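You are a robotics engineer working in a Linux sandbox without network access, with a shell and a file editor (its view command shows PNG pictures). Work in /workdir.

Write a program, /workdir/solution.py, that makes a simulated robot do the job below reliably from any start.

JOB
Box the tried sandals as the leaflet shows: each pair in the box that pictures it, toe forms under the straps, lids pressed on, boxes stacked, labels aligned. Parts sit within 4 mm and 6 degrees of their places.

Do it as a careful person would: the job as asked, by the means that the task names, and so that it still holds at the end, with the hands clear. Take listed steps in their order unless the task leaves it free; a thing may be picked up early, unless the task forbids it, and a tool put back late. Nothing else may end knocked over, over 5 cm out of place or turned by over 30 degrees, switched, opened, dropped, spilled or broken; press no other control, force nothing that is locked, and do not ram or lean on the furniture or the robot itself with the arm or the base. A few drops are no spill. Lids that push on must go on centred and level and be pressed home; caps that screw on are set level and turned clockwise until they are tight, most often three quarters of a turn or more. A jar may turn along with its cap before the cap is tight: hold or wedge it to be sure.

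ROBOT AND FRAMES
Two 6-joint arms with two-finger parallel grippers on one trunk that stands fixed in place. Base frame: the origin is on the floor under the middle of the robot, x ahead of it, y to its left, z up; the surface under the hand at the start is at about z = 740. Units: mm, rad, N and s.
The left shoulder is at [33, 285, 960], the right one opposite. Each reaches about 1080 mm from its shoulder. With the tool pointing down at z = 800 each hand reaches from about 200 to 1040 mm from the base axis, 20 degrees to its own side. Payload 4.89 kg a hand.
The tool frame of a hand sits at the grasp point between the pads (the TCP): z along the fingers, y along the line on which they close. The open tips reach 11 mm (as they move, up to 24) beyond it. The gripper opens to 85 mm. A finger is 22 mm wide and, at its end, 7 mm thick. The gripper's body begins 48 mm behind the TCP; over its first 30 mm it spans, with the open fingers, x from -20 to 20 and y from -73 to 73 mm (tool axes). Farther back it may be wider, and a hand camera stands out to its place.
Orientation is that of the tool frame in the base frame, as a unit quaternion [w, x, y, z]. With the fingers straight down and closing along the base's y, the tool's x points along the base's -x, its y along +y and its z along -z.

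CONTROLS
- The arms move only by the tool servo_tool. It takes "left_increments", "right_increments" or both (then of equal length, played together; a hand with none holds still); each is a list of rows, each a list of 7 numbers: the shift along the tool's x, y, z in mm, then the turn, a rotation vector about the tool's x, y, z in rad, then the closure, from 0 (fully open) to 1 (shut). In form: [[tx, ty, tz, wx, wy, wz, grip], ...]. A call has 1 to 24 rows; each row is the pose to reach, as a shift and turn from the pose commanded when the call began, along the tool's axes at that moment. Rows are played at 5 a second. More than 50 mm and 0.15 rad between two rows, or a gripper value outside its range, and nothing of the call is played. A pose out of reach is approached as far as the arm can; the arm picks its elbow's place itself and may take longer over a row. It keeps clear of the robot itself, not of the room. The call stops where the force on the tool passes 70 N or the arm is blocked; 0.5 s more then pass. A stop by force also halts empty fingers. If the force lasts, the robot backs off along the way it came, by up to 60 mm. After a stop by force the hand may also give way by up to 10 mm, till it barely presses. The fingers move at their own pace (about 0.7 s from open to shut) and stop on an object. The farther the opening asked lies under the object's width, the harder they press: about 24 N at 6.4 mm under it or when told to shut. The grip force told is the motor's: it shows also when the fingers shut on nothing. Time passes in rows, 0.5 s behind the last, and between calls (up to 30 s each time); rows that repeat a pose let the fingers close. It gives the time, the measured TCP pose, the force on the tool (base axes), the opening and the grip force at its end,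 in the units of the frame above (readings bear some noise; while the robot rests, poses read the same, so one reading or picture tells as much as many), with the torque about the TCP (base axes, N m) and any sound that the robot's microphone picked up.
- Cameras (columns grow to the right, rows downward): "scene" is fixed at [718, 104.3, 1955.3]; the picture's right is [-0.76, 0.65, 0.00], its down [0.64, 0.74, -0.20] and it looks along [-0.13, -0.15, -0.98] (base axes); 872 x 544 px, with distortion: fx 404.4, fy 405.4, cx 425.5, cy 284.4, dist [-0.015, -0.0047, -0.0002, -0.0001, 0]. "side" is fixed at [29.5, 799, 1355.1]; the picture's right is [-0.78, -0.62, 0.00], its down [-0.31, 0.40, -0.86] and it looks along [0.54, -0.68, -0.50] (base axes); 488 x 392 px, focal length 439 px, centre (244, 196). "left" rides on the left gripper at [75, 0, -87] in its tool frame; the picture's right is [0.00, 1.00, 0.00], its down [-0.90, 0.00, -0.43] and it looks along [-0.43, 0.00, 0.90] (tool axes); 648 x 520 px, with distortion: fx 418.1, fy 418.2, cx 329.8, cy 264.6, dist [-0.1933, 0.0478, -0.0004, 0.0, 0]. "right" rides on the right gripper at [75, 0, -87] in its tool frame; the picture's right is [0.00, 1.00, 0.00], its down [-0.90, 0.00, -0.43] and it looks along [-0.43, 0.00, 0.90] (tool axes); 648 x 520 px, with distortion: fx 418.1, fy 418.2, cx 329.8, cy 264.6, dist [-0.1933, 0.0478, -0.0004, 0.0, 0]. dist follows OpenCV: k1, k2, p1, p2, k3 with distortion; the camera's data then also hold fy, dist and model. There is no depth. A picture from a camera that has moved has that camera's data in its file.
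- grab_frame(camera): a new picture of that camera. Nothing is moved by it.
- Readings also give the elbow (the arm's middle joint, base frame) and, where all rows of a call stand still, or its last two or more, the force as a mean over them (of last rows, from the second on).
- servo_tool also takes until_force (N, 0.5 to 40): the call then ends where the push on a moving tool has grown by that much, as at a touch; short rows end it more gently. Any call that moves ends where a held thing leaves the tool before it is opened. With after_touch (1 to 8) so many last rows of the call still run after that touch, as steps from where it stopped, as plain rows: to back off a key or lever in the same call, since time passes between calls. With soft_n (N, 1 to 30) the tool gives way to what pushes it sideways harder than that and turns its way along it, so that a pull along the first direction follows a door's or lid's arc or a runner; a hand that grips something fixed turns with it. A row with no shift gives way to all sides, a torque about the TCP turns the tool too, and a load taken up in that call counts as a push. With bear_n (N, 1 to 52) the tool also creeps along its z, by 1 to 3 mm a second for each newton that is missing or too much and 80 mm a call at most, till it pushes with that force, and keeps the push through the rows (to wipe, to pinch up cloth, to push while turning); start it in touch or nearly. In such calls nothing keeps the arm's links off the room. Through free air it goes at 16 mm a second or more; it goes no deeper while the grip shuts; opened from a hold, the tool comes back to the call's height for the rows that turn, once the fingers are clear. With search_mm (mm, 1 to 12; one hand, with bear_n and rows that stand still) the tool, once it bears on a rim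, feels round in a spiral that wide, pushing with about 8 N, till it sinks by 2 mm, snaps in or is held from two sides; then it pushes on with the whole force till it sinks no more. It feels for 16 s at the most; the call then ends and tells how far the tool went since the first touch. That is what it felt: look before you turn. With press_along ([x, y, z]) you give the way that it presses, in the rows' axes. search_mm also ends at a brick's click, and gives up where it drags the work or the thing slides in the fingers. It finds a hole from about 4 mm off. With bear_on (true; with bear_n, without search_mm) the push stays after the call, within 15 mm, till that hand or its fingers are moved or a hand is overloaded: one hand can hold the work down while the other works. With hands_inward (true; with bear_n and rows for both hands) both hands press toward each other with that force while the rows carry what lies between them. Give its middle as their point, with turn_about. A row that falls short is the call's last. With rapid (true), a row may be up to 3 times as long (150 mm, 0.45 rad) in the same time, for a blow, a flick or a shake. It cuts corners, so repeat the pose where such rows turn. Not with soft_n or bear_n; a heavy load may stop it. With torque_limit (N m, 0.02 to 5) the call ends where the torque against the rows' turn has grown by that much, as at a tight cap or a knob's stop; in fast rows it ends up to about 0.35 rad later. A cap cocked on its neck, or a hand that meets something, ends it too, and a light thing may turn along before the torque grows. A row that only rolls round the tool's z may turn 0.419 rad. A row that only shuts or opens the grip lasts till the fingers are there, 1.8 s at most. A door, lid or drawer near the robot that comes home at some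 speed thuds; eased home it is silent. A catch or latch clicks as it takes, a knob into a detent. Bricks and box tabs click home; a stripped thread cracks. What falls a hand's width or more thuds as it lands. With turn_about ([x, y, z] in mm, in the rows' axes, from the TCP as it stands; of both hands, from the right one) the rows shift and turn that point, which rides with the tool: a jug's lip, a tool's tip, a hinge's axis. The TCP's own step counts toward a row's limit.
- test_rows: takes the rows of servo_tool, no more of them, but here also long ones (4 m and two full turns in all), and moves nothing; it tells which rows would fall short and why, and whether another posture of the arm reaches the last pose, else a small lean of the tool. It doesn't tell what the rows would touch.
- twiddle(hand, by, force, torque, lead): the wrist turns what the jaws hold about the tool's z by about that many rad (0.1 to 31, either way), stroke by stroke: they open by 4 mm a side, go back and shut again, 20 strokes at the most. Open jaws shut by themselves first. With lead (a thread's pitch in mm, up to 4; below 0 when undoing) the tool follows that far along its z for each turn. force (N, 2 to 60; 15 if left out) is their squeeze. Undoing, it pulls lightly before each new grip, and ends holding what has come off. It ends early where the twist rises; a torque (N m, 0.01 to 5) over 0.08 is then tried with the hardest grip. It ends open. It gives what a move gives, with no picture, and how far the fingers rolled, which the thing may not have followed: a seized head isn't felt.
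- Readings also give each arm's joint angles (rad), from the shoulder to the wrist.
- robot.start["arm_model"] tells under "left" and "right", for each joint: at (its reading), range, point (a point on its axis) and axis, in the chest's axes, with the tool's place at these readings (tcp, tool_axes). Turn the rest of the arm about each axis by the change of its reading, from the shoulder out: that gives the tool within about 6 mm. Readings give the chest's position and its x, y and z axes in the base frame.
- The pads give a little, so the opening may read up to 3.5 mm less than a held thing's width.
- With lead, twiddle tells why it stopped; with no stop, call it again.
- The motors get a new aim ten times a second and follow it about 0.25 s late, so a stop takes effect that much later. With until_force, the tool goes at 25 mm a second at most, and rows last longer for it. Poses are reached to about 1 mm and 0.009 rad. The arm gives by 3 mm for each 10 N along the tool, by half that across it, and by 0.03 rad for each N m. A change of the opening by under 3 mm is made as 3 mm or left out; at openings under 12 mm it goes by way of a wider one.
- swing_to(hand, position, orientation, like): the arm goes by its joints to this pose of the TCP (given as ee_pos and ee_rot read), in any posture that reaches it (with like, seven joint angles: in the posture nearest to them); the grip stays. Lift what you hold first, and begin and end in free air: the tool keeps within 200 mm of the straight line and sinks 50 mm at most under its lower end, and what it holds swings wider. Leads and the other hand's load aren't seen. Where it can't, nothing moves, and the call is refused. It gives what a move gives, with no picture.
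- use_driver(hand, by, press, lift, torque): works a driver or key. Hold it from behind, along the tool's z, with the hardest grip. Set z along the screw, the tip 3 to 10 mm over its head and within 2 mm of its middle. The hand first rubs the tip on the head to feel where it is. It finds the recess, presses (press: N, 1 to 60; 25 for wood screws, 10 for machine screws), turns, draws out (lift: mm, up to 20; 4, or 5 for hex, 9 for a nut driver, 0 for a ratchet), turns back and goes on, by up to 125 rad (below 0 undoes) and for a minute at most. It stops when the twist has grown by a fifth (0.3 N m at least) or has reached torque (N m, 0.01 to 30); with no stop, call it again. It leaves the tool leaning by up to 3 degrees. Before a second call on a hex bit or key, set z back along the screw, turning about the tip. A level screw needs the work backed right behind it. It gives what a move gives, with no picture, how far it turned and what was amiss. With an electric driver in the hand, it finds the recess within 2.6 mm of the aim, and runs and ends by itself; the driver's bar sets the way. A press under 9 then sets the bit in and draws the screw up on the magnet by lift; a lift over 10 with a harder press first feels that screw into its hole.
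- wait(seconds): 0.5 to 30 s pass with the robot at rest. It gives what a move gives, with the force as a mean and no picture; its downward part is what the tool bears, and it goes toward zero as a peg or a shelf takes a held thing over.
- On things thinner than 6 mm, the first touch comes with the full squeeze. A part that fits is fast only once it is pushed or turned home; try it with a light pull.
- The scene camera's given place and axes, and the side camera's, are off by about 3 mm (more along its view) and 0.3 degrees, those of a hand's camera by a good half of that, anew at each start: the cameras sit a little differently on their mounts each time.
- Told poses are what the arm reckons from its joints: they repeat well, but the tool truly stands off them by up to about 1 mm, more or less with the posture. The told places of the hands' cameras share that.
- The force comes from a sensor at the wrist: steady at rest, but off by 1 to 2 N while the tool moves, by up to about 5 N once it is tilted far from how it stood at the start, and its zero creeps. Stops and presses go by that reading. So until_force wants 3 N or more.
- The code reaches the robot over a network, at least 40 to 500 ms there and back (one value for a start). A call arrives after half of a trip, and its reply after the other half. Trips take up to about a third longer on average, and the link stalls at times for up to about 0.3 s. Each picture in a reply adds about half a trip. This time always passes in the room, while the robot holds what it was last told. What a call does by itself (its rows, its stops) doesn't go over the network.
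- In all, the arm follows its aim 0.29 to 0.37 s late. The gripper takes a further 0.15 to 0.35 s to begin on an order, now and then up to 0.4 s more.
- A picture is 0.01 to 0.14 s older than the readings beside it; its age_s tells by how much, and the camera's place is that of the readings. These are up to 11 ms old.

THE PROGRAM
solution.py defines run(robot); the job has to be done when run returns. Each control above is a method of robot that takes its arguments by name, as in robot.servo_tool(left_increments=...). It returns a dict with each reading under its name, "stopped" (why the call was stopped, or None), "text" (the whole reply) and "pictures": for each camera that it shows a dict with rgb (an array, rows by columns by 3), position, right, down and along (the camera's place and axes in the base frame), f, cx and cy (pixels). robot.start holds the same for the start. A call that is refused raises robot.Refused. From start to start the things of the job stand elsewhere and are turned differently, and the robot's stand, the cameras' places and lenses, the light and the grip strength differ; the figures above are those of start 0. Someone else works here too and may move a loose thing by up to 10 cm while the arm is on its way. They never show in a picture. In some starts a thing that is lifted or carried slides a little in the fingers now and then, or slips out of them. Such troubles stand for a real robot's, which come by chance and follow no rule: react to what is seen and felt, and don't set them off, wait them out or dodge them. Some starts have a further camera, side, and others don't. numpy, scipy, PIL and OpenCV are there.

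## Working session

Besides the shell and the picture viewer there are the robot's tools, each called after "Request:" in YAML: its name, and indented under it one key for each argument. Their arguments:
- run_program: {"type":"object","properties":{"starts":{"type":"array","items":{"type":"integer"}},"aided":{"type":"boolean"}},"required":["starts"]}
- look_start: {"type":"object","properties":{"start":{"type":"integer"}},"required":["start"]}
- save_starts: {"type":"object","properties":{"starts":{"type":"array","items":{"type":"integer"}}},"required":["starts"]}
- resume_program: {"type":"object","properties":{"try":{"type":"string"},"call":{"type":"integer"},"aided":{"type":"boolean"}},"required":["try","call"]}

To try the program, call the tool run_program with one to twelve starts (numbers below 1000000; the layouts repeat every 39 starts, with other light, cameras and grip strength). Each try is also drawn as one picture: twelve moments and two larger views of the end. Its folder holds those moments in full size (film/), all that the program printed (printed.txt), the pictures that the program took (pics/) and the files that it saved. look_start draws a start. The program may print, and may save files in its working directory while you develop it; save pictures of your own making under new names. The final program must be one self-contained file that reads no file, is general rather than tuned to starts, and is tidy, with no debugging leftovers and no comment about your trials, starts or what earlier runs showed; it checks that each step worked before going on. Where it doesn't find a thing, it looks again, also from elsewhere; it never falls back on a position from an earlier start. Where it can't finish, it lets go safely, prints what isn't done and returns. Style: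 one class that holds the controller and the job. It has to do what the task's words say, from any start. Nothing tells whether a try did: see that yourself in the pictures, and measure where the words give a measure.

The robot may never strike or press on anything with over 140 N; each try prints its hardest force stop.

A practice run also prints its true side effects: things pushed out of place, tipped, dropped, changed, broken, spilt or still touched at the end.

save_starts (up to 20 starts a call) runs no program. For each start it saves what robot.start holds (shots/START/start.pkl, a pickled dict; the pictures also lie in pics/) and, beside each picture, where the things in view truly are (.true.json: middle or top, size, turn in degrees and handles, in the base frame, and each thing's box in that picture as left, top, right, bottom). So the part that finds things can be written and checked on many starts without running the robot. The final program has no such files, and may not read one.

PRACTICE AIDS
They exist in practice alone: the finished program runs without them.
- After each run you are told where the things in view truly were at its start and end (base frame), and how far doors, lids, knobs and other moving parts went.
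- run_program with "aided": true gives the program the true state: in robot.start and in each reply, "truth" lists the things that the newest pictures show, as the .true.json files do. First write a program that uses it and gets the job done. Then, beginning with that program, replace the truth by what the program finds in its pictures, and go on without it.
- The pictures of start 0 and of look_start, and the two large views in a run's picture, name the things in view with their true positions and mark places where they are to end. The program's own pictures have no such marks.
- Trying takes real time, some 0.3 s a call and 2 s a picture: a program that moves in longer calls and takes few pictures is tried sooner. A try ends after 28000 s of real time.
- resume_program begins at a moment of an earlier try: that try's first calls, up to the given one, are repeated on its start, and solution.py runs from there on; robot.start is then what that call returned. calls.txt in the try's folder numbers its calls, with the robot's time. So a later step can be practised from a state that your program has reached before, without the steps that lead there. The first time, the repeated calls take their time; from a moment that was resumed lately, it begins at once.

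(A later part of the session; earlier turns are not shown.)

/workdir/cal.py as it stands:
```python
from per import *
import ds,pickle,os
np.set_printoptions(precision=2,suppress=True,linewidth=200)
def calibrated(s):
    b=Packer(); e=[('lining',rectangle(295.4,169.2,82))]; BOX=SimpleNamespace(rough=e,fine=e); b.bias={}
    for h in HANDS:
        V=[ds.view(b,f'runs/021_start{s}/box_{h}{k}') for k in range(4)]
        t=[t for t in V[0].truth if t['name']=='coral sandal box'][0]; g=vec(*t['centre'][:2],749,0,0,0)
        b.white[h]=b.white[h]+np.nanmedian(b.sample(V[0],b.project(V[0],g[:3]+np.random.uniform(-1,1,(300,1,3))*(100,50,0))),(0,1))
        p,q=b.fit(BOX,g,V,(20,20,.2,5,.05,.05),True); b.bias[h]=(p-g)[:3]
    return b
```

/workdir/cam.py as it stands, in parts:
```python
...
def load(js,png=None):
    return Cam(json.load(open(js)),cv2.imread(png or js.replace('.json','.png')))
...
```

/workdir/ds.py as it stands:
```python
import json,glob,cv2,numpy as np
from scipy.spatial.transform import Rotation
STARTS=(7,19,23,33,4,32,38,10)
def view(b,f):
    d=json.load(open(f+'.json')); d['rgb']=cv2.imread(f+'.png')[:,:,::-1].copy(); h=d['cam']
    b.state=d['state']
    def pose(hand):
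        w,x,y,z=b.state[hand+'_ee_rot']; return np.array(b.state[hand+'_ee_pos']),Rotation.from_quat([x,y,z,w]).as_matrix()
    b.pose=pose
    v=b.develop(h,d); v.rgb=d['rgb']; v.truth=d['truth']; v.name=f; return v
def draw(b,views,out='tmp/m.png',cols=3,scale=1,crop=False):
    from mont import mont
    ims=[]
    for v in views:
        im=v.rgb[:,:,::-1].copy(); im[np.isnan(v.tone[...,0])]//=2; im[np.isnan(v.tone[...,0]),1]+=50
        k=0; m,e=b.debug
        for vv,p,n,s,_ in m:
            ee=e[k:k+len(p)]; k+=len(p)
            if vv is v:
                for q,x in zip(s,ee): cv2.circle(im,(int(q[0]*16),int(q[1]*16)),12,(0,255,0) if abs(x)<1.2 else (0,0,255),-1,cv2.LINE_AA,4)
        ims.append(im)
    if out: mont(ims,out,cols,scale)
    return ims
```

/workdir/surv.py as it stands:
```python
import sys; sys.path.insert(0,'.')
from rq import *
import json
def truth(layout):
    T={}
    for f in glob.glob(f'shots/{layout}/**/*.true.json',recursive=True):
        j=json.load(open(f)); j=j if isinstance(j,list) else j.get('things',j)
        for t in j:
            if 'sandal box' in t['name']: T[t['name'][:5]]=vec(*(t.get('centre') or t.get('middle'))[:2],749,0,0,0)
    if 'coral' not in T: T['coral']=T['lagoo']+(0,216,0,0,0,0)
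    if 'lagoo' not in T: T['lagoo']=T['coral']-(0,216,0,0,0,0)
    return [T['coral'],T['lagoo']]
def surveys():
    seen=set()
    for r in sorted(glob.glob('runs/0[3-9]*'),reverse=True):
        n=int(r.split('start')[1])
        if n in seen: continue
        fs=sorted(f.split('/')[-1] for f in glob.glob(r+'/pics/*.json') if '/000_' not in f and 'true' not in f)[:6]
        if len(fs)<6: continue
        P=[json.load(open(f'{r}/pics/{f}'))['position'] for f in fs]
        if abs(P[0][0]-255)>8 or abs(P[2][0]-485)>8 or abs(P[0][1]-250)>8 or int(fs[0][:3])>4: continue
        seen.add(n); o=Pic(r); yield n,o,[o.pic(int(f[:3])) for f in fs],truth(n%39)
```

View /workdir/runs/084_start92/film.png

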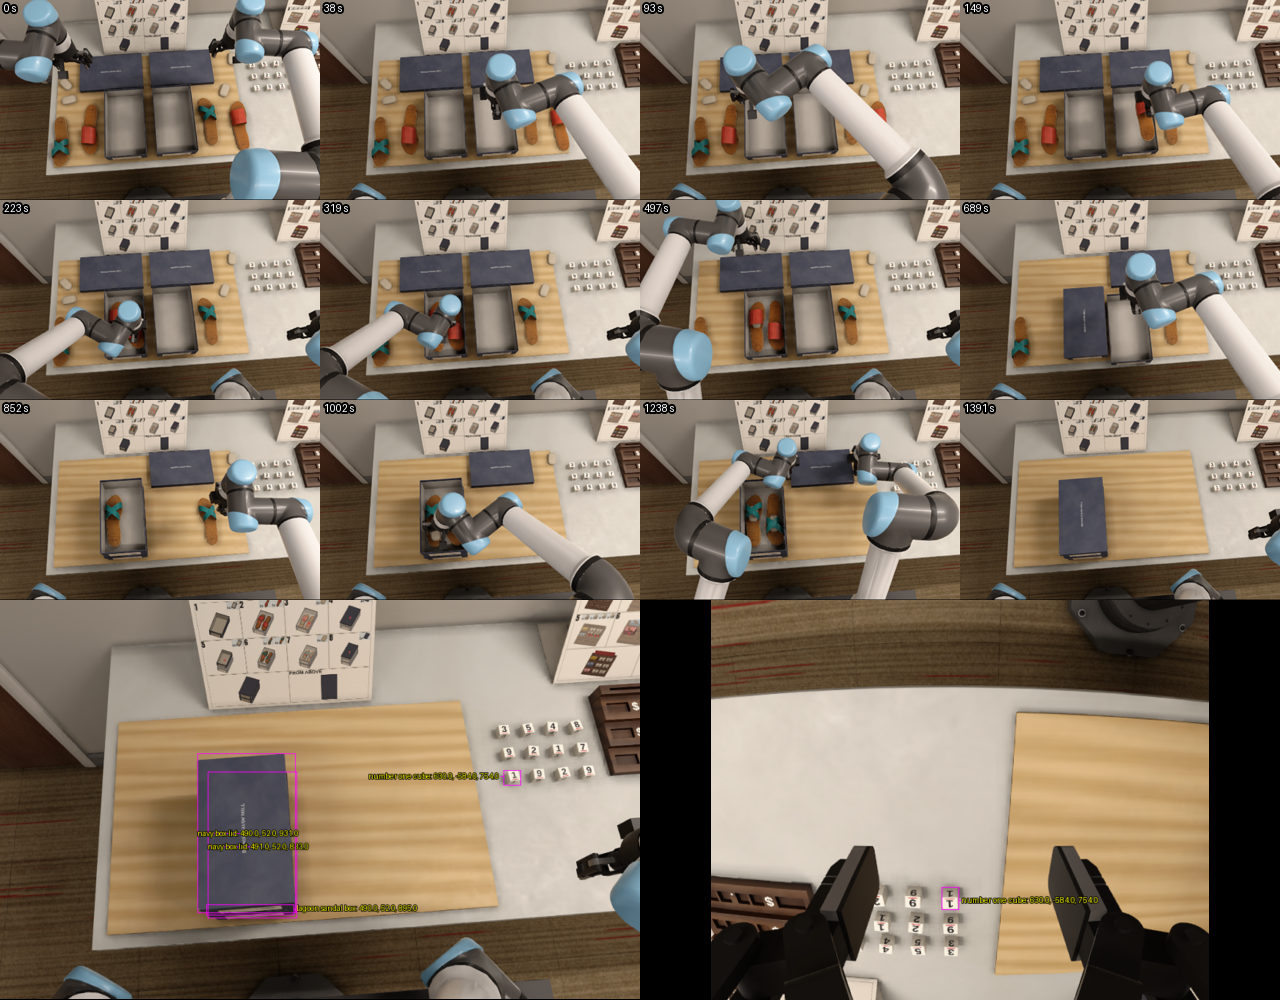

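Request:
run_program:
  starts: [93,94,95,96,97,98,99,100,101,102,103,104]

```text
start 93: the program ran to its end; ended at 1425 s after 532 calls; force stops 0; side effects: none; picture: runs/085_start93/film.png
truly, at the start (base frame, mm): coral slide sandal middle [463.0, -490.0, 775.0], turned -3.0 degrees; toe form middle [693.0, 303.0, 758.0], turned 44.0 degrees; coral slide sandal middle [483.0, 214.0, 775.0], turned 0.0 degrees; toe form middle [630.0, -561.0, 755.0], turned 90.0 degrees; lagoon sandal box middle [490.0, -213.0, 797.0], turned -90.0 degrees; teal cross-strap sandal middle [469.0, 318.0, 774.0], turned 6.0 degrees; toe form middle [852.0, 328.0, 758.0], turned -36.0 degrees; teal cross-strap sandal middle [487.0, -380.0, 774.0], turned 3.0 degrees; toe form middle [825.0, -543.0, 758.0], turned 73.0 degrees; navy box lid middle [762.0, 67.0, 763.0], turned 180.0 degrees; navy box lid middle [762.0, -277.0, 763.0], turned 180.0 degrees; coral sandal box middle [490.0, 3.0, 797.0], turned -90.0 degrees; returns board middle [590.0, -105.0, 744.0], turned -90.0 degrees; number one cube middle [630.0, -634.0, 754.0], turned -88.0 degrees; number nine cube middle [692.0, -634.0, 754.0], turned -89.0 degrees; number three cube middle [754.0, -634.0, 754.0], turned -92.0 degrees
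truly, at the end (base frame, mm): coral slide sandal middle [489.0, 46.0, 779.0], turned 1.0 degrees; toe form middle [513.0, 47.0, 774.0], turned -178.0 degrees; coral slide sandal middle [490.0, -41.0, 779.0], turned 179.0 degrees; toe form middle [514.0, 49.0, 872.0], turned -180.0 degrees; lagoon sandal box middle [491.0, 2.0, 895.0], turned -90.0 degrees; teal cross-strap sandal middle [491.0, 47.0, 876.0], turned 0.0 degrees; toe form middle [466.0, -41.0, 774.0], turned -177.0 degrees; toe form middle [467.0, -38.0, 872.0], turned 2.0 degrees; navy box lid middle [490.0, 3.0, 833.0], turned -90.0 degrees; navy box lid middle [491.0, 2.0, 931.0], turned -90.0 degrees; number one cube middle [630.0, -634.0, 754.0], turned -88.0 degrees

start 94: the program ran to its end; ended at 1368 s after 528 calls; force stops 0; side effects: none; picture: runs/085_start94/film.png
truly, at the start (base frame, mm): coral slide sandal middle [463.0, -440.0, 775.0], turned -3.0 degrees; toe form middle [646.0, 343.0, 758.0], turned 166.0 degrees; coral slide sandal middle [487.0, 220.0, 775.0], turned 177.0 degrees; toe form middle [653.0, -488.0, 758.0], turned -167.0 degrees; lagoon sandal box middle [490.0, -163.0, 797.0], turned -90.0 degrees; teal cross-strap sandal middle [463.0, 330.0, 774.0], turned -177.0 degrees; toe form middle [767.0, 365.0, 758.0], turned 123.0 degrees; teal cross-strap sandal middle [487.0, -330.0, 774.0], turned 3.0 degrees; toe form middle [862.0, -461.0, 757.0], turned 126.0 degrees; navy box lid middle [762.0, 117.0, 763.0], turned 180.0 degrees; navy box lid middle [762.0, -227.0, 763.0], turned 180.0 degrees; coral sandal box middle [490.0, 53.0, 797.0], turned -90.0 degrees; number nine cube middle [692.0, -584.0, 754.0], turned -89.0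 degrees; number one cube middle [630.0, -584.0, 754.0], turned -88.0 degrees; number three cube middle [754.0, -584.0, 754.0], turned -92.0 degrees; number two cube middle [692.0, -646.0, 754.0], turned -98.0 degrees
truly, at the end (base frame, mm): coral slide sandal middle [490.0, 96.0, 779.0], turned 1.0 degrees; toe form middle [467.0, 10.0, 872.0], turned 1.0 degrees; coral slide sandal middle [490.0, 8.0, 779.0], turned 179.0 degrees; toe form middle [466.0, 9.0, 774.0], turned 179.0 degrees; lagoon sandal box middle [491.0, 52.0, 895.0], turned -90.0 degrees; teal cross-strap sandal middle [490.0, 96.0, 876.0], turned 1.0 degrees; toe form middle [514.0, 97.0, 774.0], turned -178.0 degrees; toe form middle [514.0, 96.0, 872.0], turned -178.0 degrees; navy box lid middle [491.0, 52.0, 833.0], turned -90.0 degrees; navy box lid middle [491.0, 52.0, 931.0], turned -90.0 degrees; number one cube middle [630.0, -584.0, 754.0], turned -88.0 degrees

start 95: the program ran to its end; ended at 1416 s after 513 calls; force stops 0; side effects: none; picture: runs/085_start95/film.png
truly, at the start (base frame, mm): coral slide sandal middle [477.0, -350.0, 774.0], turned -37.0 degrees; toe form middle [691.0, 512.0, 758.0], turned 90.0 degrees; coral slide sandal middle [537.0, 370.0, 775.0], turned 177.0 degrees; toe form middle [711.0, -299.0, 758.0], turned -173.0 degrees; lagoon sandal box middle [540.0, -13.0, 797.0], turned -90.0 degrees; teal cross-strap sandal middle [513.0, 480.0, 774.0], turned -177.0 degrees; toe form middle [820.0, 480.0, 758.0], turned -1.0 degrees; teal cross-strap sandal middle [537.0, -180.0, 774.0], turned 3.0 degrees; toe form middle [895.0, -335.0, 758.0], turned 167.0 degrees; navy box lid middle [812.0, 267.0, 763.0],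 turned 180.0 degrees; navy box lid middle [812.0, -77.0, 763.0], turned 180.0 degrees; number one cube middle [680.0, -434.0, 754.0], turned -88.0 degrees; number nine cube middle [742.0, -434.0, 754.0], turned -89.0 degrees; coral sandal box middle [540.0, 203.0, 797.0], turned -90.0 degrees; number nine cube middle [680.0, -496.0, 754.0], turned -94.0 degrees; number three cube middle [804.0, -434.0, 754.0], turned -92.0 degrees
truly, at the end (base frame, mm): coral slide sandal middle [541.0, 245.0, 779.0], turned 1.0 degrees; toe form middle [564.0, 247.0, 774.0], turned -179.0 degrees; coral slide sandal middle [540.0, 158.0, 779.0], turned 179.0 degrees; lagoon sandal box middle [541.0, 203.0, 895.0], turned -90.0 degrees; teal cross-strap sandal middle [541.0, 247.0, 876.0], turned 1.0 degrees; toe form middle [516.0, 161.0, 774.0], turned -178.0 degrees; toe form middle [517.0, 161.0, 872.0], turned 1.0 degrees; navy box lid middle [541.0, 203.0, 833.0], turned -90.0 degrees; navy box lid middle [541.0, 203.0, 931.0], turned -90.0 degrees

start 96: the program ran to its end; ended at 1235 s after 476 calls; force stops 0; side effects: none; picture: runs/085_start96/film.png
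truly, at the start (base frame, mm): coral slide sandal middle [413.0, -390.0, 775.0], turned -3.0 degrees; toe form middle [586.0, 411.0, 758.0], turned 80.0 degrees; coral slide sandal middle [437.0, 270.0, 775.0], turned 177.0 degrees; toe form middle [635.0, -395.0, 758.0], turned 174.0 degrees; lagoon sandal box middle [440.0, -113.0, 797.0], turned -90.0 degrees; teal cross-strap sandal middle [413.0, 380.0, 774.0], turned -177.0 degrees; toe form middle [776.0, 404.0, 758.0], turned 149.0 degrees; teal cross-strap sandal middle [437.0, -280.0, 774.0], turned 3.0 degrees; toe form middle [808.0, -430.0, 758.0], turned 46.0 degrees; navy box lid middle [712.0, 167.0, 763.0], turned 180.0 degrees; navy box lid middle [712.0, -177.0, 763.0], turned 180.0 degrees; coral sandal box middle [440.0, 103.0, 797.0], turned -90.0 degrees; returns board middle [540.0, -5.0, 744.0], turned -90.0 degrees; number one cube middle [580.0, -534.0, 754.0], turned -88.0 degrees; number nine cube middle [642.0, -534.0, 754.0], turned -89.0 degrees; boxing leaflet middle [925.0, -5.0, 873.0], turned -90.0 degrees
truly, at the end (base frame, mm): coral slide sandal middle [438.0, 146.0, 779.0], turned 0.0 degrees; toe form middle [463.0, 148.0, 774.0], turned -178.0 degrees; coral slide sandal middle [439.0, 59.0, 779.0], turned 179.0 degrees; toe form middle [464.0, 147.0, 872.0], turned 1.0 degrees; lagoon sandal box middle [441.0, 103.0, 895.0], turned -90.0 degrees; teal cross-strap sandal middle [441.0, 145.0, 876.0], turned 1.0 degrees; toe form middle [417.0, 62.0, 774.0], turned 1.0 degrees; toe form middle [417.0, 61.0, 872.0], turned 2.0 degrees; navy box lid middle [440.0, 103.0, 833.0], turned -89.0 degrees; navy box lid middle [441.0, 103.0, 931.0], turned -89.0 degrees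; number one cube middle [580.0, -534.0, 754.0], turned -88.0 degrees; number nine cube middle [580.0, -596.0, 754.0], turned -94.0 degrees; number two cube middle [580.0, -658.0, 754.0], turned -85.0 degrees; number nine cube middle [580.0, -720.0, 754.0], turned -90.0 degrees

start 97: the program ran to its end; ended at 1181 s after 471 calls; force stops 0; side effects: none; picture: runs/085_start97/film.png
truly, at the start (base frame, mm): coral slide sandal middle [382.0, -512.0, 774.0], turned 129.0 degrees; toe form middle [546.0, 345.0, 758.0], turned -104.0 degrees; coral slide sandal middle [387.0, 221.0, 775.0], turned 177.0 degrees; toe form middle [542.0, -498.0, 758.0], turned -132.0 degrees; lagoon sandal box middle [390.0, -163.0, 797.0], turned -90.0 degrees; teal cross-strap sandal middle [340.0, 362.0, 774.0], turned -180.0 degrees; toe form middle [690.0, 394.0, 756.0], turned 20.0 degrees; teal cross-strap sandal middle [387.0, -330.0, 774.0], turned 3.0 degrees; toe form middle [690.0, -445.0, 758.0], turned -174.0 degrees; navy box lid middle [662.0, 117.0, 763.0], turned -180.0 degrees; navy box lid middle [662.0, -227.0, 763.0], turned -180.0 degrees; number nine cube middle [592.0, -584.0, 754.0], turned -89.0 degrees; number one cube middle [530.0, -584.0, 754.0], turned -88.0 degrees; number three cube middle [654.0, -584.0, 754.0], turned -92.0 degrees; coral sandal box middle [390.0, 53.0, 797.0], turned -90.0 degrees; boxing leaflet middle [875.0, -33.0, 873.0], turned -91.0 degrees
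truly, at the end (base frame, mm): coral slide sandal middle [389.0, 96.0, 779.0], turned 0.0 degrees; toe form middle [413.0, 98.0, 774.0], turned 3.0 degrees; coral slide sandal middle [391.0, 9.0, 779.0], turned 179.0 degrees; lagoon sandal box middle [391.0, 52.0, 895.0], turned -90.0 degrees; teal cross-strap sandal middle [391.0, 97.0, 876.0], turned 0.0 degrees; toe form middle [367.0, 13.0, 774.0], turned -1.0 degrees; toe form middle [367.0, 11.0, 872.0], turned -178.0 degrees; navy box lid middle [391.0, 53.0, 833.0], turned -90.0 degrees; navy box lid middle [391.0, 52.0, 931.0], turned -89.0 degrees; number one cube middle [530.0, -584.0, 754.0], turned -88.0 degrees; number nine cube middle [530.0, -646.0, 754.0], turned -94.0 degrees; number two cube middle [530.0, -708.0, 754.0], turned -85.0 degrees; number nine cube middle [592.0, -584.0, 754.0], turned -89.0 degrees; number two cube middle [592.0, -646.0, 754.0], turned -98.0 degrees; number nine cube middle [530.0, -770.0, 754.0], turned -90.0 degrees; number one cube middle [592.0, -708.0, 754.0], turned -95.0 degrees

start 98: the program ran to its end; ended at 1198 s after 482 calls; force stops 0; side effects: none; picture: runs/085_start98/film.png
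truly, at the start (base frame, mm): coral slide sandal middle [413.0, -390.0, 775.0], turned -3.0 degrees; toe form middle [635.0, 434.0, 758.0], turned 161.0 degrees; coral slide sandal middle [437.0, 270.0, 775.0], turned 177.0 degrees; toe form middle [638.0, -367.0, 758.0], turned -3.0 degrees; lagoon sandal box middle [440.0, -113.0, 797.0], turned -90.0 degrees; teal cross-strap sandal middle [413.0, 380.0, 774.0], turned -177.0 degrees; toe form middle [757.0, 399.0, 758.0], turned -153.0 degrees; teal cross-strap sandal middle [437.0, -280.0, 774.0], turned 3.0 degrees; toe form middle [804.0, -383.0, 758.0], turned -4.0 degrees; navy box lid middle [712.0, 167.0, 763.0], turned 180.0 degrees; navy box lid middle [712.0, -177.0, 763.0], turned 180.0 degrees; coral sandal box middle [440.0, 103.0, 797.0], turned -90.0 degrees; returns board middle [540.0, -5.0, 744.0], turned -90.0 degrees
truly, at the end (base frame, mm): coral slide sandal middle [440.0, 145.0, 779.0], turned 1.0 degrees; toe form middle [464.0, 146.0, 774.0], turned -178.0 degrees; toe form middle [465.0, 145.0, 872.0], turned 180.0 degrees; lagoon sandal box middle [441.0, 102.0, 895.0], turned -90.0 degrees; teal cross-strap sandal middle [441.0, 145.0, 876.0], turned 0.0 degrees; toe form middle [415.0, 60.0, 774.0], turned 179.0 degrees; teal cross-strap sandal middle [442.0, 60.0, 876.0], turned 180.0 degrees; toe form middle [418.0, 63.0, 872.0], turned 1.0 degrees; navy box lid middle [440.0, 102.0, 833.0], turned -90.0 degrees; navy box lid middle [441.0, 102.0, 931.0], turned -90.0 degrees; number one cube middle [580.0, -534.0, 754.0], turned -88.0 degrees; number nine cube middle [580.0, -596.0, 754.0], turned -94.0 degrees; number two cube middle [580.0, -658.0, 754.0], turned -85.0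 degrees; number nine cube middle [580.0, -720.0, 754.0], turned -90.0 degrees

start 99: the program ran to its end; ended at 1144 s after 470 calls; force stops 0; side effects: none; picture: runs/085_start99/film.png
truly, at the start (base frame, mm): coral slide sandal middle [513.0, -390.0, 775.0], turned -3.0 degrees; toe form middle [741.0, 420.0, 758.0], turned 58.0 degrees; coral slide sandal middle [537.0, 270.0, 775.0], turned 177.0 degrees; toe form middle [708.0, -431.0, 758.0], turned 96.0 degrees; lagoon sandal box middle [540.0, -113.0, 797.0], turned -90.0 degrees; teal cross-strap sandal middle [513.0, 380.0, 774.0], turned -177.0 degrees; toe form middle [870.0, 373.0, 758.0], turned 6.0 degrees; teal cross-strap sandal middle [537.0, -280.0, 774.0], turned 3.0 degrees; toe form middle [798.0, -435.0, 758.0], turned 22.0 degrees; navy box lid middle [812.0, 167.0, 763.0], turned 180.0 degrees; navy box lid middle [812.0, -177.0, 763.0], turned 180.0 degrees; coral sandal box middle [540.0, 103.0, 797.0], turned -90.0 degrees; returns board middle [640.0, -5.0, 744.0], turned -90.0 degrees; number one cube middle [680.0, -534.0, 754.0], turned -88.0 degrees; number nine cube middle [742.0, -534.0, 754.0], turned -89.0 degrees; number three cube middle [804.0, -534.0, 754.0], turned -92.0 degrees
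truly, at the end (base frame, mm): coral slide sandal middle [541.0, 147.0, 779.0], turned 0.0 degrees; toe form middle [566.0, 147.0, 774.0], turned -179.0 degrees; coral slide sandal middle [541.0, 60.0, 779.0], turned 180.0 degrees; toe form middle [568.0, 148.0, 872.0], turned -179.0 degrees; lagoon sandal box middle [543.0, 103.0, 895.0], turned -90.0 degrees; teal cross-strap sandal middle [543.0, 148.0, 876.0], turned -1.0 degrees; toe form middle [518.0, 62.0, 774.0], turned -1.0 degrees; toe form middle [518.0, 61.0, 872.0], turned 1.0 degrees; navy box lid middle [541.0, 103.0, 833.0], turned -90.0 degrees; navy box lid middle [543.0, 103.0, 931.0], turned -91.0 degrees

start 100: the program ran to its end; ended at 1238 s after 507 calls; force stops 0; side effects: none; picture: runs/085_start100/film.png
truly, at the start (base frame, mm): coral slide sandal middle [363.0, -290.0, 775.0], turned -3.0 degrees; toe form middle [578.0, 516.0, 758.0], turned 95.0 degrees; coral slide sandal middle [387.0, 370.0, 775.0], turned 177.0 degrees; toe form middle [570.0, -345.0, 758.0], turned 64.0 degrees; lagoon sandal box middle [390.0, -13.0, 797.0], turned -90.0 degrees; teal cross-strap sandal middle [363.0, 480.0, 774.0], turned -177.0 degrees; toe form middle [737.0, 518.0, 758.0], turned 126.0 degrees; teal cross-strap sandal middle [387.0, -180.0, 774.0], turned 3.0 degrees; toe form middle [752.0, -304.0, 758.0], turned -67.0 degrees; navy box lid middle [662.0, 267.0, 763.0], turned 180.0 degrees; navy box lid middle [662.0, -77.0, 763.0], turned 180.0 degrees; coral sandal box middle [390.0, 203.0, 797.0], turned -90.0 degrees; returns board middle [490.0, 95.0, 744.0], turned -90.0 degrees; number one cube middle [530.0, -434.0, 754.0], turned -88.0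 degrees; number nine cube middle [592.0, -434.0, 754.0], turned -89.0 degrees; boxing leaflet middle [875.0, 95.0, 873.0], turned -90.0 degrees
truly, at the end (base frame, mm): coral slide sandal middle [389.0, 246.0, 779.0], turned 0.0 degrees; toe form middle [414.0, 247.0, 774.0], turned -179.0 degrees; coral slide sandal middle [390.0, 159.0, 779.0], turned 180.0 degrees; toe form middle [416.0, 247.0, 872.0], turned -178.0 degrees; lagoon sandal box middle [390.0, 203.0, 895.0], turned -89.0 degrees; teal cross-strap sandal middle [391.0, 246.0, 876.0], turned 1.0 degrees; toe form middle [367.0, 160.0, 774.0], turned 1.0 degrees; toe form middle [367.0, 159.0, 872.0], turned -179.0 degrees; navy box lid middle [390.0, 203.0, 833.0], turned -90.0 degrees; navy box lid middle [390.0, 203.0, 931.0], turned -90.0 degrees; number two cube middle [530.0, -558.0, 754.0], turned -85.0 degrees; number nine cube middle [530.0, -620.0, 754.0], turned -90.0 degrees; number nine cube middle [530.0, -496.0, 754.0], turned -94.0 degrees; number one cube middle [530.0, -434.0, 754.0], turned -88.0 degrees; number one cube middle [592.0, -558.0, 754.0], turned -95.0 degrees; number seven cube middle [592.0, -620.0, 754.0], turned -93.0 degrees

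start 101: the program ran to its end; ended at 1310 s after 485 calls; force stops 0; side effects: none; picture: runs/085_start101/film.png
truly, at the start (base frame, mm): coral slide sandal middle [502.0, -412.0, 774.0], turned 56.0 degrees; toe form middle [666.0, 419.0, 758.0], turned 0.0 degrees; coral slide sandal middle [466.0, 303.0, 775.0], turned -180.0 degrees; toe form middle [656.0, -407.0, 756.0], turned -65.0 degrees; lagoon sandal box middle [490.0, -63.0, 797.0], turned -90.0 degrees; teal cross-strap sandal middle [478.0, 464.0, 774.0], turned -20.0 degrees; toe form middle [812.0, 457.0, 758.0], turned 154.0 degrees; teal cross-strap sandal middle [429.0, -219.0, 774.0], turned -174.0 degrees; toe form middle [870.0, -359.0, 755.0], turned 172.0 degrees; navy box lid middle [762.0, 217.0, 763.0], turned 180.0 degrees; navy box lid middle [762.0, -127.0, 763.0], turned 180.0 degrees; coral sandal box middle [490.0, 153.0, 797.0], turned -90.0 degrees; returns board middle [590.0, 45.0, 744.0], turned -90.0 degrees; number one cube middle [630.0, -484.0, 754.0], turned -88.0 degrees; number nine cube middle [692.0, -484.0, 754.0], turned -89.0 degrees; number three cube middle [754.0, -484.0, 754.0], turned -92.0 degrees
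truly, at the end (base frame, mm): coral slide sandal middle [490.0, 197.0, 779.0], turned 0.0 degrees; toe form middle [515.0, 200.0, 774.0], turned 3.0 degrees; coral slide sandal middle [490.0, 110.0, 779.0], turned 178.0 degrees; toe form middle [517.0, 201.0, 872.0], turned 1.0 degrees; lagoon sandal box middle [492.0, 155.0, 895.0], turned -90.0 degrees; teal cross-strap sandal middle [493.0, 199.0, 876.0], turned -1.0 degrees; toe form middle [465.0, 115.0, 774.0], turned -4.0 degrees; teal cross-strap sandal middle [493.0, 111.0, 876.0], turned -180.0 degrees; toe form middle [469.0, 114.0, 872.0], turned -2.0 degrees; navy box lid middle [491.0, 155.0, 833.0], turned -90.0 degrees; navy box lid middle [492.0, 155.0, 931.0], turned -90.0 degrees; number nine cube middle [630.0, -546.0, 754.0], turned -94.0 degrees; number two cube middle [630.0, -608.0, 754.0], turned -85.0 degrees

start 102: the program ran to its end; ended at 1330 s after 508 calls; force stops 0; side effects: none; picture: runs/085_start102/film.png
truly, at the start (base frame, mm): coral slide sandal middle [390.0, -453.0, 774.0], turned -44.0 degrees; toe form middle [587.0, 442.0, 756.0], turned 164.0 degrees; coral slide sandal middle [437.0, 270.0, 775.0], turned 177.0 degrees; toe form middle [605.0, -454.0, 756.0], turned 69.0 degrees; lagoon sandal box middle [440.0, -113.0, 797.0], turned -90.0 degrees; teal cross-strap sandal middle [413.0, 380.0, 774.0], turned -177.0 degrees; toe form middle [701.0, 384.0, 758.0], turned -42.0 degrees; teal cross-strap sandal middle [458.0, -271.0, 774.0], turned 174.0 degrees; toe form middle [820.0, -389.0, 756.0], turned -176.0 degrees; navy box lid middle [712.0, 167.0, 763.0], turned 180.0 degrees; navy box lid middle [712.0, -177.0,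 763.0], turned 180.0 degrees; coral sandal box middle [440.0, 103.0, 797.0], turned -90.0 degrees; returns board middle [540.0, -5.0, 744.0], turned -90.0 degrees; boxing leaflet middle [925.0, -30.0, 873.0], turned -90.0 degrees
truly, at the end (base frame, mm): coral slide sandal middle [440.0, 146.0, 779.0], turned 1.0 degrees; toe form middle [465.0, 146.0, 774.0], turned 179.0 degrees; coral slide sandal middle [440.0, 58.0, 779.0], turned 179.0 degrees; toe form middle [463.0, 148.0, 872.0], turned -179.0 degrees; lagoon sandal box middle [439.0, 103.0, 895.0], turned -90.0 degrees; teal cross-strap sandal middle [439.0, 147.0, 876.0], turned 0.0 degrees; toe form middle [416.0, 60.0, 774.0], turned 177.0 degrees; toe form middle [416.0, 62.0, 872.0], turned -179.0 degrees; navy box lid middle [441.0, 103.0, 833.0], turned -90.0 degrees; navy box lid middle [439.0, 103.0, 931.0], turned -90.0 degrees; number one cube middle [580.0, -534.0, 754.0], turned -88.0 degrees; number nine cube middle [580.0, -596.0, 754.0], turned -94.0 degrees; number two cube middle [580.0, -658.0, 754.0], turned -85.0 degrees; number nine cube middle [580.0, -720.0, 754.0], turned -90.0 degrees

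start 103: the program ran to its end; ended at 1229 s after 482 calls; force stops 0; side effects: none; picture: runs/085_start103/film.png
truly, at the start (base frame, mm): coral slide sandal middle [363.0, -489.0, 775.0], turned -3.0 degrees; toe form middle [587.0, 326.0, 758.0], turned 170.0 degrees; coral slide sandal middle [387.0, 171.0, 775.0], turned 177.0 degrees; toe form middle [552.0, -529.0, 758.0], turned 113.0 degrees; lagoon sandal box middle [390.0, -213.0, 797.0], turned -90.0 degrees; teal cross-strap sandal middle [350.0, 311.0, 774.0], turned 166.0 degrees; toe form middle [765.0, 308.0, 756.0], turned 68.0 degrees; teal cross-strap sandal middle [387.0, -380.0, 774.0], turned 3.0 degrees; toe form middle [738.0, -526.0, 758.0], turned 21.0 degrees; navy box lid middle [662.0, 67.0, 763.0], turned -180.0 degrees; navy box lid middle [662.0, -277.0, 763.0], turned -180.0 degrees; coral sandal box middle [390.0, 3.0, 797.0], turned -90.0 degrees; returns board middle [490.0, -105.0, 744.0], turned -90.0 degrees; number one cube middle [530.0, -634.0, 754.0], turned -88.0 degrees; number nine cube middle [592.0, -634.0, 754.0], turned -89.0 degrees; number three cube middle [654.0, -634.0, 754.0], turned -92.0 degrees
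truly, at the end (base frame, mm): coral slide sandal middle [389.0, 46.0, 779.0], turned 0.0 degrees; toe form middle [414.0, 46.0, 774.0], turned -179.0 degrees; coral slide sandal middle [390.0, -43.0, 779.0], turned 178.0 degrees; toe form middle [414.0, 47.0, 872.0], turned -179.0 degrees; lagoon sandal box middle [391.0, 1.0, 895.0], turned -90.0 degrees; teal cross-strap sandal middle [390.0, 46.0, 876.0], turned 0.0 degrees; toe form middle [366.0, -40.0, 774.0], turned 0.0 degrees; toe form middle [366.0, -40.0, 872.0], turned 1.0 degrees; navy box lid middle [390.0, 2.0, 833.0], turned -90.0 degrees; navy box lid middle [391.0, 1.0, 931.0], turned -90.0 degrees; number one cube middle [530.0, -634.0, 754.0], turned -88.0 degrees; number nine cube middle [530.0, -696.0, 754.0], turned -94.0 degrees; number nine cube middle [592.0, -634.0, 754.0], turned -89.0 degrees; number two cube middle [530.0, -758.0, 754.0], turned -85.0 degrees; number two cube middle [592.0, -696.0, 754.0], turned -98.0 degrees

start 104: the program ran to its end; ended at 1202 s after 503 calls; force stops 0; side effects: none; picture: runs/085_start104/film.png
truly, at the start (base frame, mm): coral slide sandal middle [463.0, -290.0, 775.0], turned -3.0 degrees; toe form middle [621.0, 512.0, 758.0], turned 79.0 degrees; coral slide sandal middle [487.0, 370.0, 775.0], turned 177.0 degrees; toe form middle [661.0, -338.0, 758.0], turned 50.0 degrees; lagoon sandal box middle [490.0, -13.0, 797.0], turned -90.0 degrees; teal cross-strap sandal middle [463.0, 480.0, 774.0], turned -177.0 degrees; toe form middle [740.0, 484.0, 758.0], turned 100.0 degrees; teal cross-strap sandal middle [487.0, -180.0, 774.0], turned 3.0 degrees; toe form middle [824.0, -303.0, 758.0], turned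 79.0 degrees; navy box lid middle [762.0, 267.0, 763.0], turned 180.0 degrees; navy box lid middle [762.0, -77.0, 763.0], turned 180.0 degrees; coral sandal box middle [490.0, 203.0, 797.0], turned -90.0 degrees; returns board middle [590.0, 95.0, 744.0], turned -90.0 degrees
truly, at the end (base frame, mm): coral slide sandal middle [489.0, 246.0, 779.0], turned 0.0 degrees; toe form middle [513.0, 246.0, 774.0], turned -180.0 degrees; coral slide sandal middle [491.0, 158.0, 779.0], turned 179.0 degrees; toe form middle [513.0, 248.0, 872.0], turned -178.0 degrees; lagoon sandal box middle [490.0, 202.0, 895.0], turned -89.0 degrees; teal cross-strap sandal middle [489.0, 246.0, 876.0], turned 0.0 degrees; toe form middle [467.0, 160.0, 774.0], turned 0.0 degrees; toe form middle [468.0, 162.0, 872.0], turned -1.0 degrees; navy box lid middle [490.0, 202.0, 833.0], turned -90.0 degrees; navy box lid middle [490.0, 202.0, 931.0], turned -89.0 degrees; number two cube middle [630.0, -558.0, 754.0], turned -85.0 degrees; number nine cube middle [630.0, -620.0, 754.0], turned -90.0 degrees; number nine cube middle [630.0, -496.0, 754.0], turned -94.0 degrees
```

```bash
cd /workdir; cmp sol.py solution.py && echo same; cat runs/085_start*/printed.txt; cat > tmp/judge.py <<'EOF'
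import numpy as np
# lower lid, upper box, upper lid, lower things, upper things: (x, y, yaw); S sandal, F form
D = {
87: ((541,54,-90),(542,53,-90),(542,53,-90),[('S',540,97,1),('F',565,99,2),('F',516,11,-179)],[('F',566,99,-179),('S',543,99,0),('S',542,10,-180),('F',518,13,2)]),
88: ((540,6,-89),(540,5,-90),(540,5,-90),[('S',539,48,1),('F',564,51,2),('S',539,-38,180),('F',515,-35,2)],[('F',562,50,-1),('S',539,50,0),('F',515,-35,-179)]),
89: ((392,53,-90),(393,53,-90),(393,53,-90),[('S',390,96,1),('F',416,98,1),('S',391,9,179),('F',367,13,0)],[('F',419,98,-1),('S',393,98,-1),('F',370,11,2)]),
90: ((391,104,-90),(390,103,-89),(390,103,-89),[('S',389,147,1),('F',414,147,-179),('S',390,61,180),('F',366,61,-177)],[('F',415,149,-178),('S',390,147,1),('F',368,63,0)]),
91: ((441,153,-90),(442,153,-90),(442,153,-90),[('S',441,196,0),('F',466,198,0),('S',440,109,179),('F',417,112,-1)],[('S',442,196,0),('F',419,112,0)]),
92: ((491,52,-90),(490,52,-90),(490,52,-90),[('S',491,96,0),('F',516,97,1),('S',491,10,179),('F',467,13,180)],[('S',489,96,0),('F',467,10,-1)]),
93: ((490,3,-90),(491,2,-90),(491,2,-90),[('S',489,46,1),('F',513,47,-178),('S',490,-41,179),('F',466,-41,-177)],[('F',514,49,-180),('S',491,47,0),('F',467,-38,2)]),
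94: ((491,52,-90),(491,52,-90),(491,52,-90),[('S',490,96,1),('S',490,8,179),('F',466,9,179),('F',514,97,-178)],[('F',467,10,1),('S',490,96,1),('F',514,96,-178)]),
95: ((541,203,-90),(541,203,-90),(541,203,-90),[('S',541,245,1),('F',564,247,-179),('S',540,158,179),('F',516,161,-178)],[('S',541,247,1),('F',517,161,1)]),
96: ((440,103,-89),(441,103,-90),(441,103,-89),[('S',438,146,0),('F',463,148,-178),('S',439,59,179),('F',417,62,1)],[('F',464,147,1),('S',441,145,1),('F',417,61,2)]),
97: ((391,53,-90),(391,52,-90),(391,52,-89),[('S',389,96,0),('F',413,98,3),('S',391,9,179),('F',367,13,-1)],[('S',391,97,0),('F',367,11,-178)]),
98: ((440,102,-90),(441,102,-90),(441,102,-90),[('S',440,145,1),('F',464,146,-178),('F',415,60,179)],[('F',465,145,180),('S',441,145,0),('S',442,60,180),('F',418,63,1)]),
99: ((541,103,-90),(543,103,-90),(543,103,-91),[('S',541,147,0),('F',566,147,-179),('S',541,60,180),('F',518,62,-1)],[('F',568,148,-179),('S',543,148,-1),('F',518,61,1)]),
100: ((390,203,-90),(390,203,-89),(390,203,-90),[('S',389,246,0),('F',414,247,-179),('S',390,159,180),('F',367,160,1)],[('F',416,247,-178),('S',391,246,1),('F',367,159,-179)]),
101: ((491,155,-90),(492,155,-90),(492,155,-90),[('S',490,197,0),('F',515,200,3),('S',490,110,178),('F',465,115,-4)],[('F',517,201,1),('S',493,199,-1),('S',493,111,-180),('F',469,114,-2)]),
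102: ((441,103,-90),(439,103,-90),(439,103,-90),[('S',440,146,1),('F',465,146,179),('S',440,58,179),('F',416,60,177)],[('F',463,148,-179),('S',439,147,0),('F',416,62,-179)]),
103: ((390,2,-90),(391,1,-90),(391,1,-90),[('S',389,46,0),('F',414,46,-179),('S',390,-43,178),('F',366,-40,0)],[('F',414,47,-179),('S',390,46,0),('F',366,-40,1)]),
104: ((490,202,-90),(490,202,-89),(490,202,-89),[('S',489,246,0),('F',513,246,-180),('S',491,158,179),('F',467,160,0)],[('F',513,248,-178),('S',489,246,0),('F',468,162,-1)]),
}
def err(t, b):
    side = t[2] > b[1]
    want = {('S',1):(0,43),('S',0):(0,-43),('F',1):(24,44.5),('F',0):(-24,-41.3)}[t[0], int(side)]
    return np.hypot(t[1]-b[0]-want[0], t[2]-b[1]-want[1]), abs((t[3]-b[2]-90+90) % 180 - 90)
for s,(lo,up,top,L,U) in D.items():
    own = [err(t,lo) for t in L] + [err(t,up) for t in U]
    print(s, 'own box %.1f mm %d deg' % tuple(np.max(own,0)), '| upper vs lower box %.1f' % max(err(t,lo)[0] for t in U), '| stack %.1f' % np.hypot(lo[0]-up[0], lo[1]-up[1]), '| listed', len(L)+len(U), 'of 8')
EOF
python tmp/judge.py; cat rq.py; cat drops.py
```

```text
same
87 own box 3.2 mm 2 deg | upper vs lower box 2.8 | stack 1.4 | listed 7 of 8
88 own box 2.2 mm 1 deg | upper vs lower box 2.1 | stack 1.0 | listed 7 of 8
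89 own box 2.1 mm 2 deg | upper vs lower box 3.0 | stack 1.0 | listed 7 of 8
90 own box 2.4 mm 3 deg | upper vs lower box 1.0 | stack 1.4 | listed 7 of 8
91 own box 1.4 mm 1 deg | upper vs lower box 2.0 | stack 1.0 | listed 6 of 8
92 own box 2.3 mm 1 deg | upper vs lower box 2.2 | stack 1.0 | listed 6 of 8
93 own box 2.7 mm 3 deg | upper vs lower box 1.5 | stack 1.4 | listed 7 of 8
94 own box 2.0 mm 2 deg | upper vs lower box 1.4 | stack 0.0 | listed 7 of 8
95 own box 2.2 mm 2 deg | upper vs lower box 1.0 | stack 0.0 | listed 6 of 8
96 own box 2.0 mm 2 deg | upper vs lower box 1.4 | stack 1.0 | listed 7 of 8
97 own box 2.1 mm 3 deg | upper vs lower box 1.0 | stack 1.0 | listed 6 of 8
98 own box 2.5 mm 2 deg | upper vs lower box 3.0 | stack 1.0 | listed 7 of 8
99 own box 2.0 mm 1 deg | upper vs lower box 3.0 | stack 2.0 | listed 7 of 8
100 own box 2.9 mm 1 deg | upper vs lower box 2.9 | stack 0.0 | listed 7 of 8
101 own box 2.4 mm 4 deg | upper vs lower box 2.5 | stack 1.0 | listed 8 of 8
102 own box 2.2 mm 3 deg | upper vs lower box 2.2 | stack 2.0 | listed 7 of 8
103 own box 2.2 mm 2 deg | upper vs lower box 1.0 | stack 1.4 | listed 7 of 8
104 own box 2.4 mm 2 deg | upper vs lower box 2.4 | stack 0.0 | listed 7 of 8
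import json,glob,cv2,numpy as np
from rp import *
CAX=np.array([[0,1,0],[-0.9022,0,-0.4314],[-0.4314,0,0.9022]])
class Pic(Off):
    def __init__(s,run):
        Off.__init__(s,run); s.mount={h:np.zeros(6) for h in HANDS}; s.white={h:vec(*USUAL_GREY) for h in HANDS}
    def pic(s,n,w=85.3):
        f=glob.glob(f'{s.run}/pics/{n:03d}_*.json')[0]; h='left' if 'left' in f else 'right'; d=json.load(open(f))
        A=vec(d['right'],d['down'],d['along']); T=A.T@CAX; u,_,v=np.linalg.svd(T); T=u@v
        q=Rotation.from_matrix(T).as_quat(); s.state={h+'_ee_rot':[q[3],*q[:3]],h+'_ee_pos':vec(*d['position'])-T@CAMERA,h+'_width':w}
        s.shot=dict(d,rgb=cv2.imread(f[:-4]+'png')[:,:,::-1].copy()); v=s.picture(h); v.rgb=s.shot['rgb']; v.n=n; v.truth=None; return v
    def calib(s,ns,guess):
        vs=[s.pic(n) for n in ns]; p=guess
        for k in range(len(vs)): p=s.fit(BOX,p,vs[:k+1],LEVEL)[0]
        s.white[vs[0].hand]+=np.nanmedian(s.patch(vs[0],p,100,50,BOX_FLOOR),(0,1))
        return s.fit(BOX,p,vs,LEVEL,calibrate=True)
import re,sys,os,pickle,numpy as np
def arr(l): return [np.array(x.replace(',',' ').split(),float) for x in re.findall(r'\[([-0-9., e]*)\]',l)]
for run in sys.argv[1:]:
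    if not os.path.exists(f'{run}/log.txt'): continue
    L=open(f'{run}/log.txt').read().splitlines()
    for i,l in enumerate(L):
        if 'EXC' in l and ('left the tool' in l or 'not in the fingers' in l or 'not between' in l or 'not seen in' in l):
            p=[x for x in L[:i] if '> pick' in x or '> take_lid' in x]
            if not p: continue
            p=p[-1]; name=re.sub(r'\[.*','',p.split('(')[1])[:32]
            st=[x for x in L[max(0,i-3):i] if '!stop' in x]; at=arr(st[-1])[0] if st and arr(st[-1]) else ''
            f=[x for x in L[i:] if '< find' in x][:1]
            print(os.path.basename(run),name,'from',arr(p)[0][:3].round(),'at',np.round(at) if len(at) else '','found',arr(f[0])[0].round() if f else None)
```

```bash
cd /workdir && cat > tmp/last.py <<'EOF'
import glob, json, cv2, numpy as np, sys
tiles = []
for run in sorted(sum((glob.glob(f'runs/{r}_start*') for r in sys.argv[1:]), []), key=lambda r: int(r.split('start')[1])):
    P = sorted(f for f in glob.glob(run + '/pics/*.png') if '/000_' not in f)
    nums = [int(f.split('/')[-1][:3]) for f in P]
    for i in range(len(P) - 1, 0, -1):
        d = json.load(open(P[i][:-3] + 'json'))
        if abs(d['position'][2] - 1218) > 6: continue
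        im = cv2.imread(P[i]).astype(float) + 4
        if np.mean(np.log(im[..., 2] / im[..., 1]) < -0.5) > 0.008: break
    im = cv2.resize(cv2.imread(P[i])[20:330, 70:590], None, fx=0.62, fy=0.62, interpolation=cv2.INTER_AREA)
    cv2.putText(im, run.split('start')[1], (4, 16), 0, 0.6, (0, 255, 255), 2); tiles.append(im)
while len(tiles) % 4: tiles.append(0 * tiles[0])
cv2.imwrite('tmp/last.png', np.vstack([np.hstack(tiles[i:i + 4]) for i in range(0, len(tiles), 4)]))
EOF
python tmp/last.py 084 085; ls runs/085_start93; head -3 runs/085_start93/calls.txt
```

```text
calls.txt
film
film.png
pics
printed.txt
solution.py
1 3.5 s servo_tool
2 3.8 s grab_frame
3 4.2 s grab_frame
```

View /workdir/tmp/last.png

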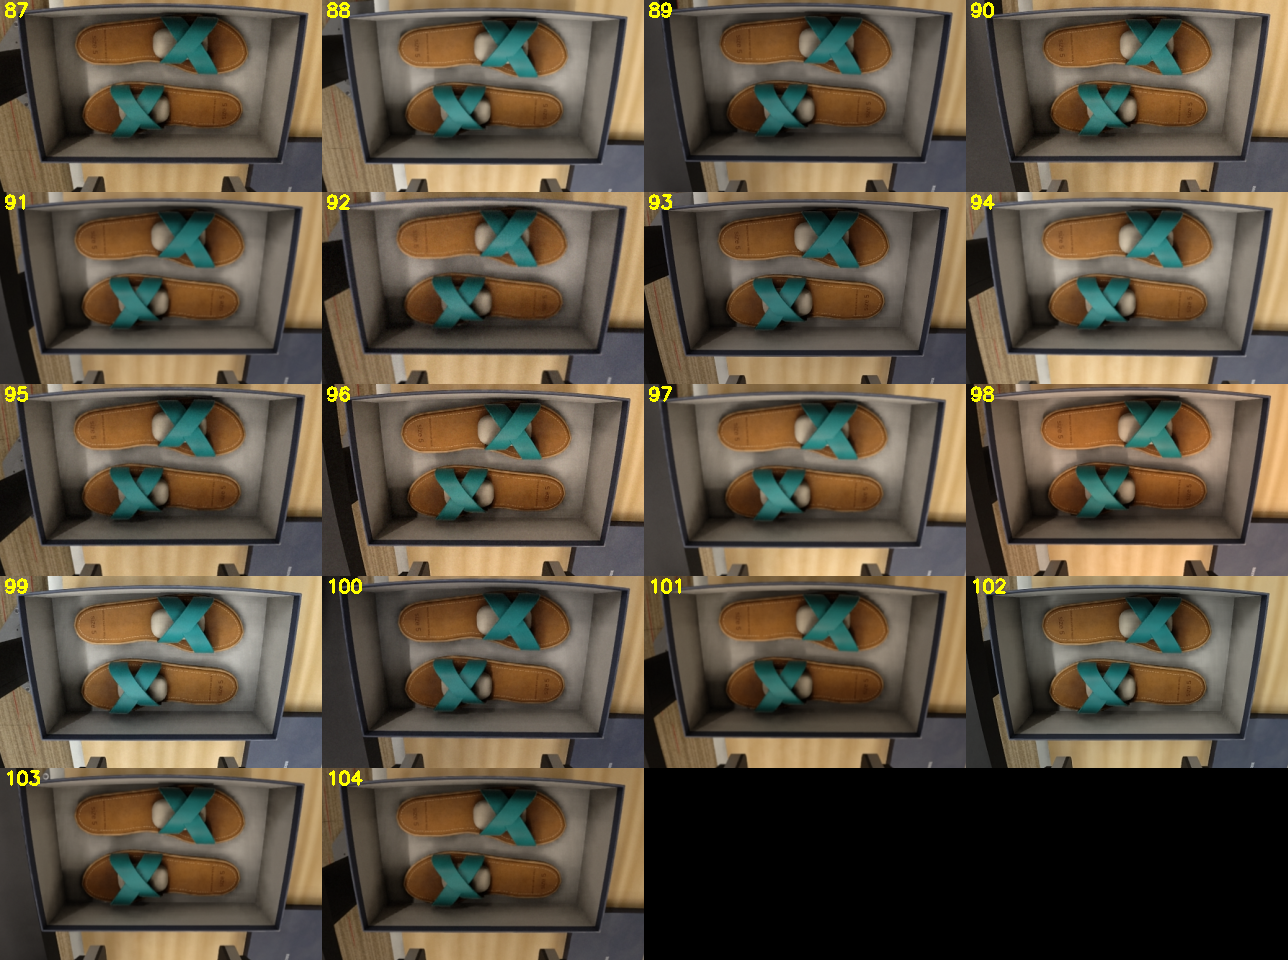

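```bash
cd /workdir && cat > tmp/carries.py <<'EOF'
import glob, json, sys, numpy as np
for run in sorted(sum((glob.glob(f'runs/{r}_start*') for r in sys.argv[1:]), []), key=lambda r: int(r.split('start')[1])):
    P = sorted(f for f in glob.glob(run + '/pics/*.json') if '/000_' not in f)
    S = [(f.split('/')[-1][:-5], np.array(json.load(open(f))['position'])) for f in P]
    out, picks = [], 0
    for i in range(1, len(S) - 2):
        (n0, a), (n1, b), (n2, c), (n3, d) = S[i - 1:i + 3]
        if n0[4:] == n1[4:] and np.hypot(*(a - b)[:2]) < 45 and 35 < a[2] - b[2] < 90 and (b[2] < 925 or 965 < b[2] < 1015) and not (i > 1 and np.hypot(*(S[i - 2][1] - a)[:2]) > 0 and S[i-2][1][2] < a[2]):
            picks += 1
            whole = n2[4:] == n1[4:] and c[2] - b[2] > 60 and np.hypot(*(c - d)[:2]) < 12 and d[2] < c[2]
            if not whole: out.append(f'{n1}@{b.round().astype(int).tolist()}')
    print(run[-3:], 'picks', picks, 'unfinished', out)
EOF
python tmp/carries.py 084 085; cat tmp/cal.py
```

```text
t87 picks 10 unfinished []
t88 picks 8 unfinished []
t89 picks 10 unfinished []
t90 picks 9 unfinished []
t91 picks 9 unfinished []
t92 picks 11 unfinished ['398_right@[600, -495, 854]']
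t93 picks 12 unfinished ['183_left@[808, 269, 855]', '426_right@[549, -566, 846]']
t94 picks 11 unfinished []
t95 picks 10 unfinished []
t96 picks 9 unfinished []
t97 picks 9 unfinished []
t98 picks 9 unfinished []
t99 picks 9 unfinished []
100 picks 12 unfinished ['182_left@[448, 242, 884]']
101 picks 9 unfinished []
102 picks 10 unfinished []
103 picks 9 unfinished []
104 picks 10 unfinished []
import sys; sys.path.insert(0,'.')
from rq import *
from surv import truth
o=Pic(sys.argv[1]); ns=sorted(int(f.split('/')[-1][:3]) for f in glob.glob(o.run+'/pics/*.png') if '/000_' not in f)
p,q=o.calib(ns[10:14],truth(int(sys.argv[1].split('start')[1])%39)[0]); p2,q2=o.calib(ns[14:18],p)
print('#',p,q,p2,q2); print('MOUNT =',{h:o.mount[h].round(3).tolist() for h in HANDS});print('WHITE =',{h:o.white[h].round(3).tolist() for h in HANDS})
print('''def dev(robot):
    d = Dev(robot); d.mount = {h: vec(*MOUNT[h]) for h in HANDS}; d.white = {h: vec(*WHITE[h]) for h in HANDS}
    return d''')
```

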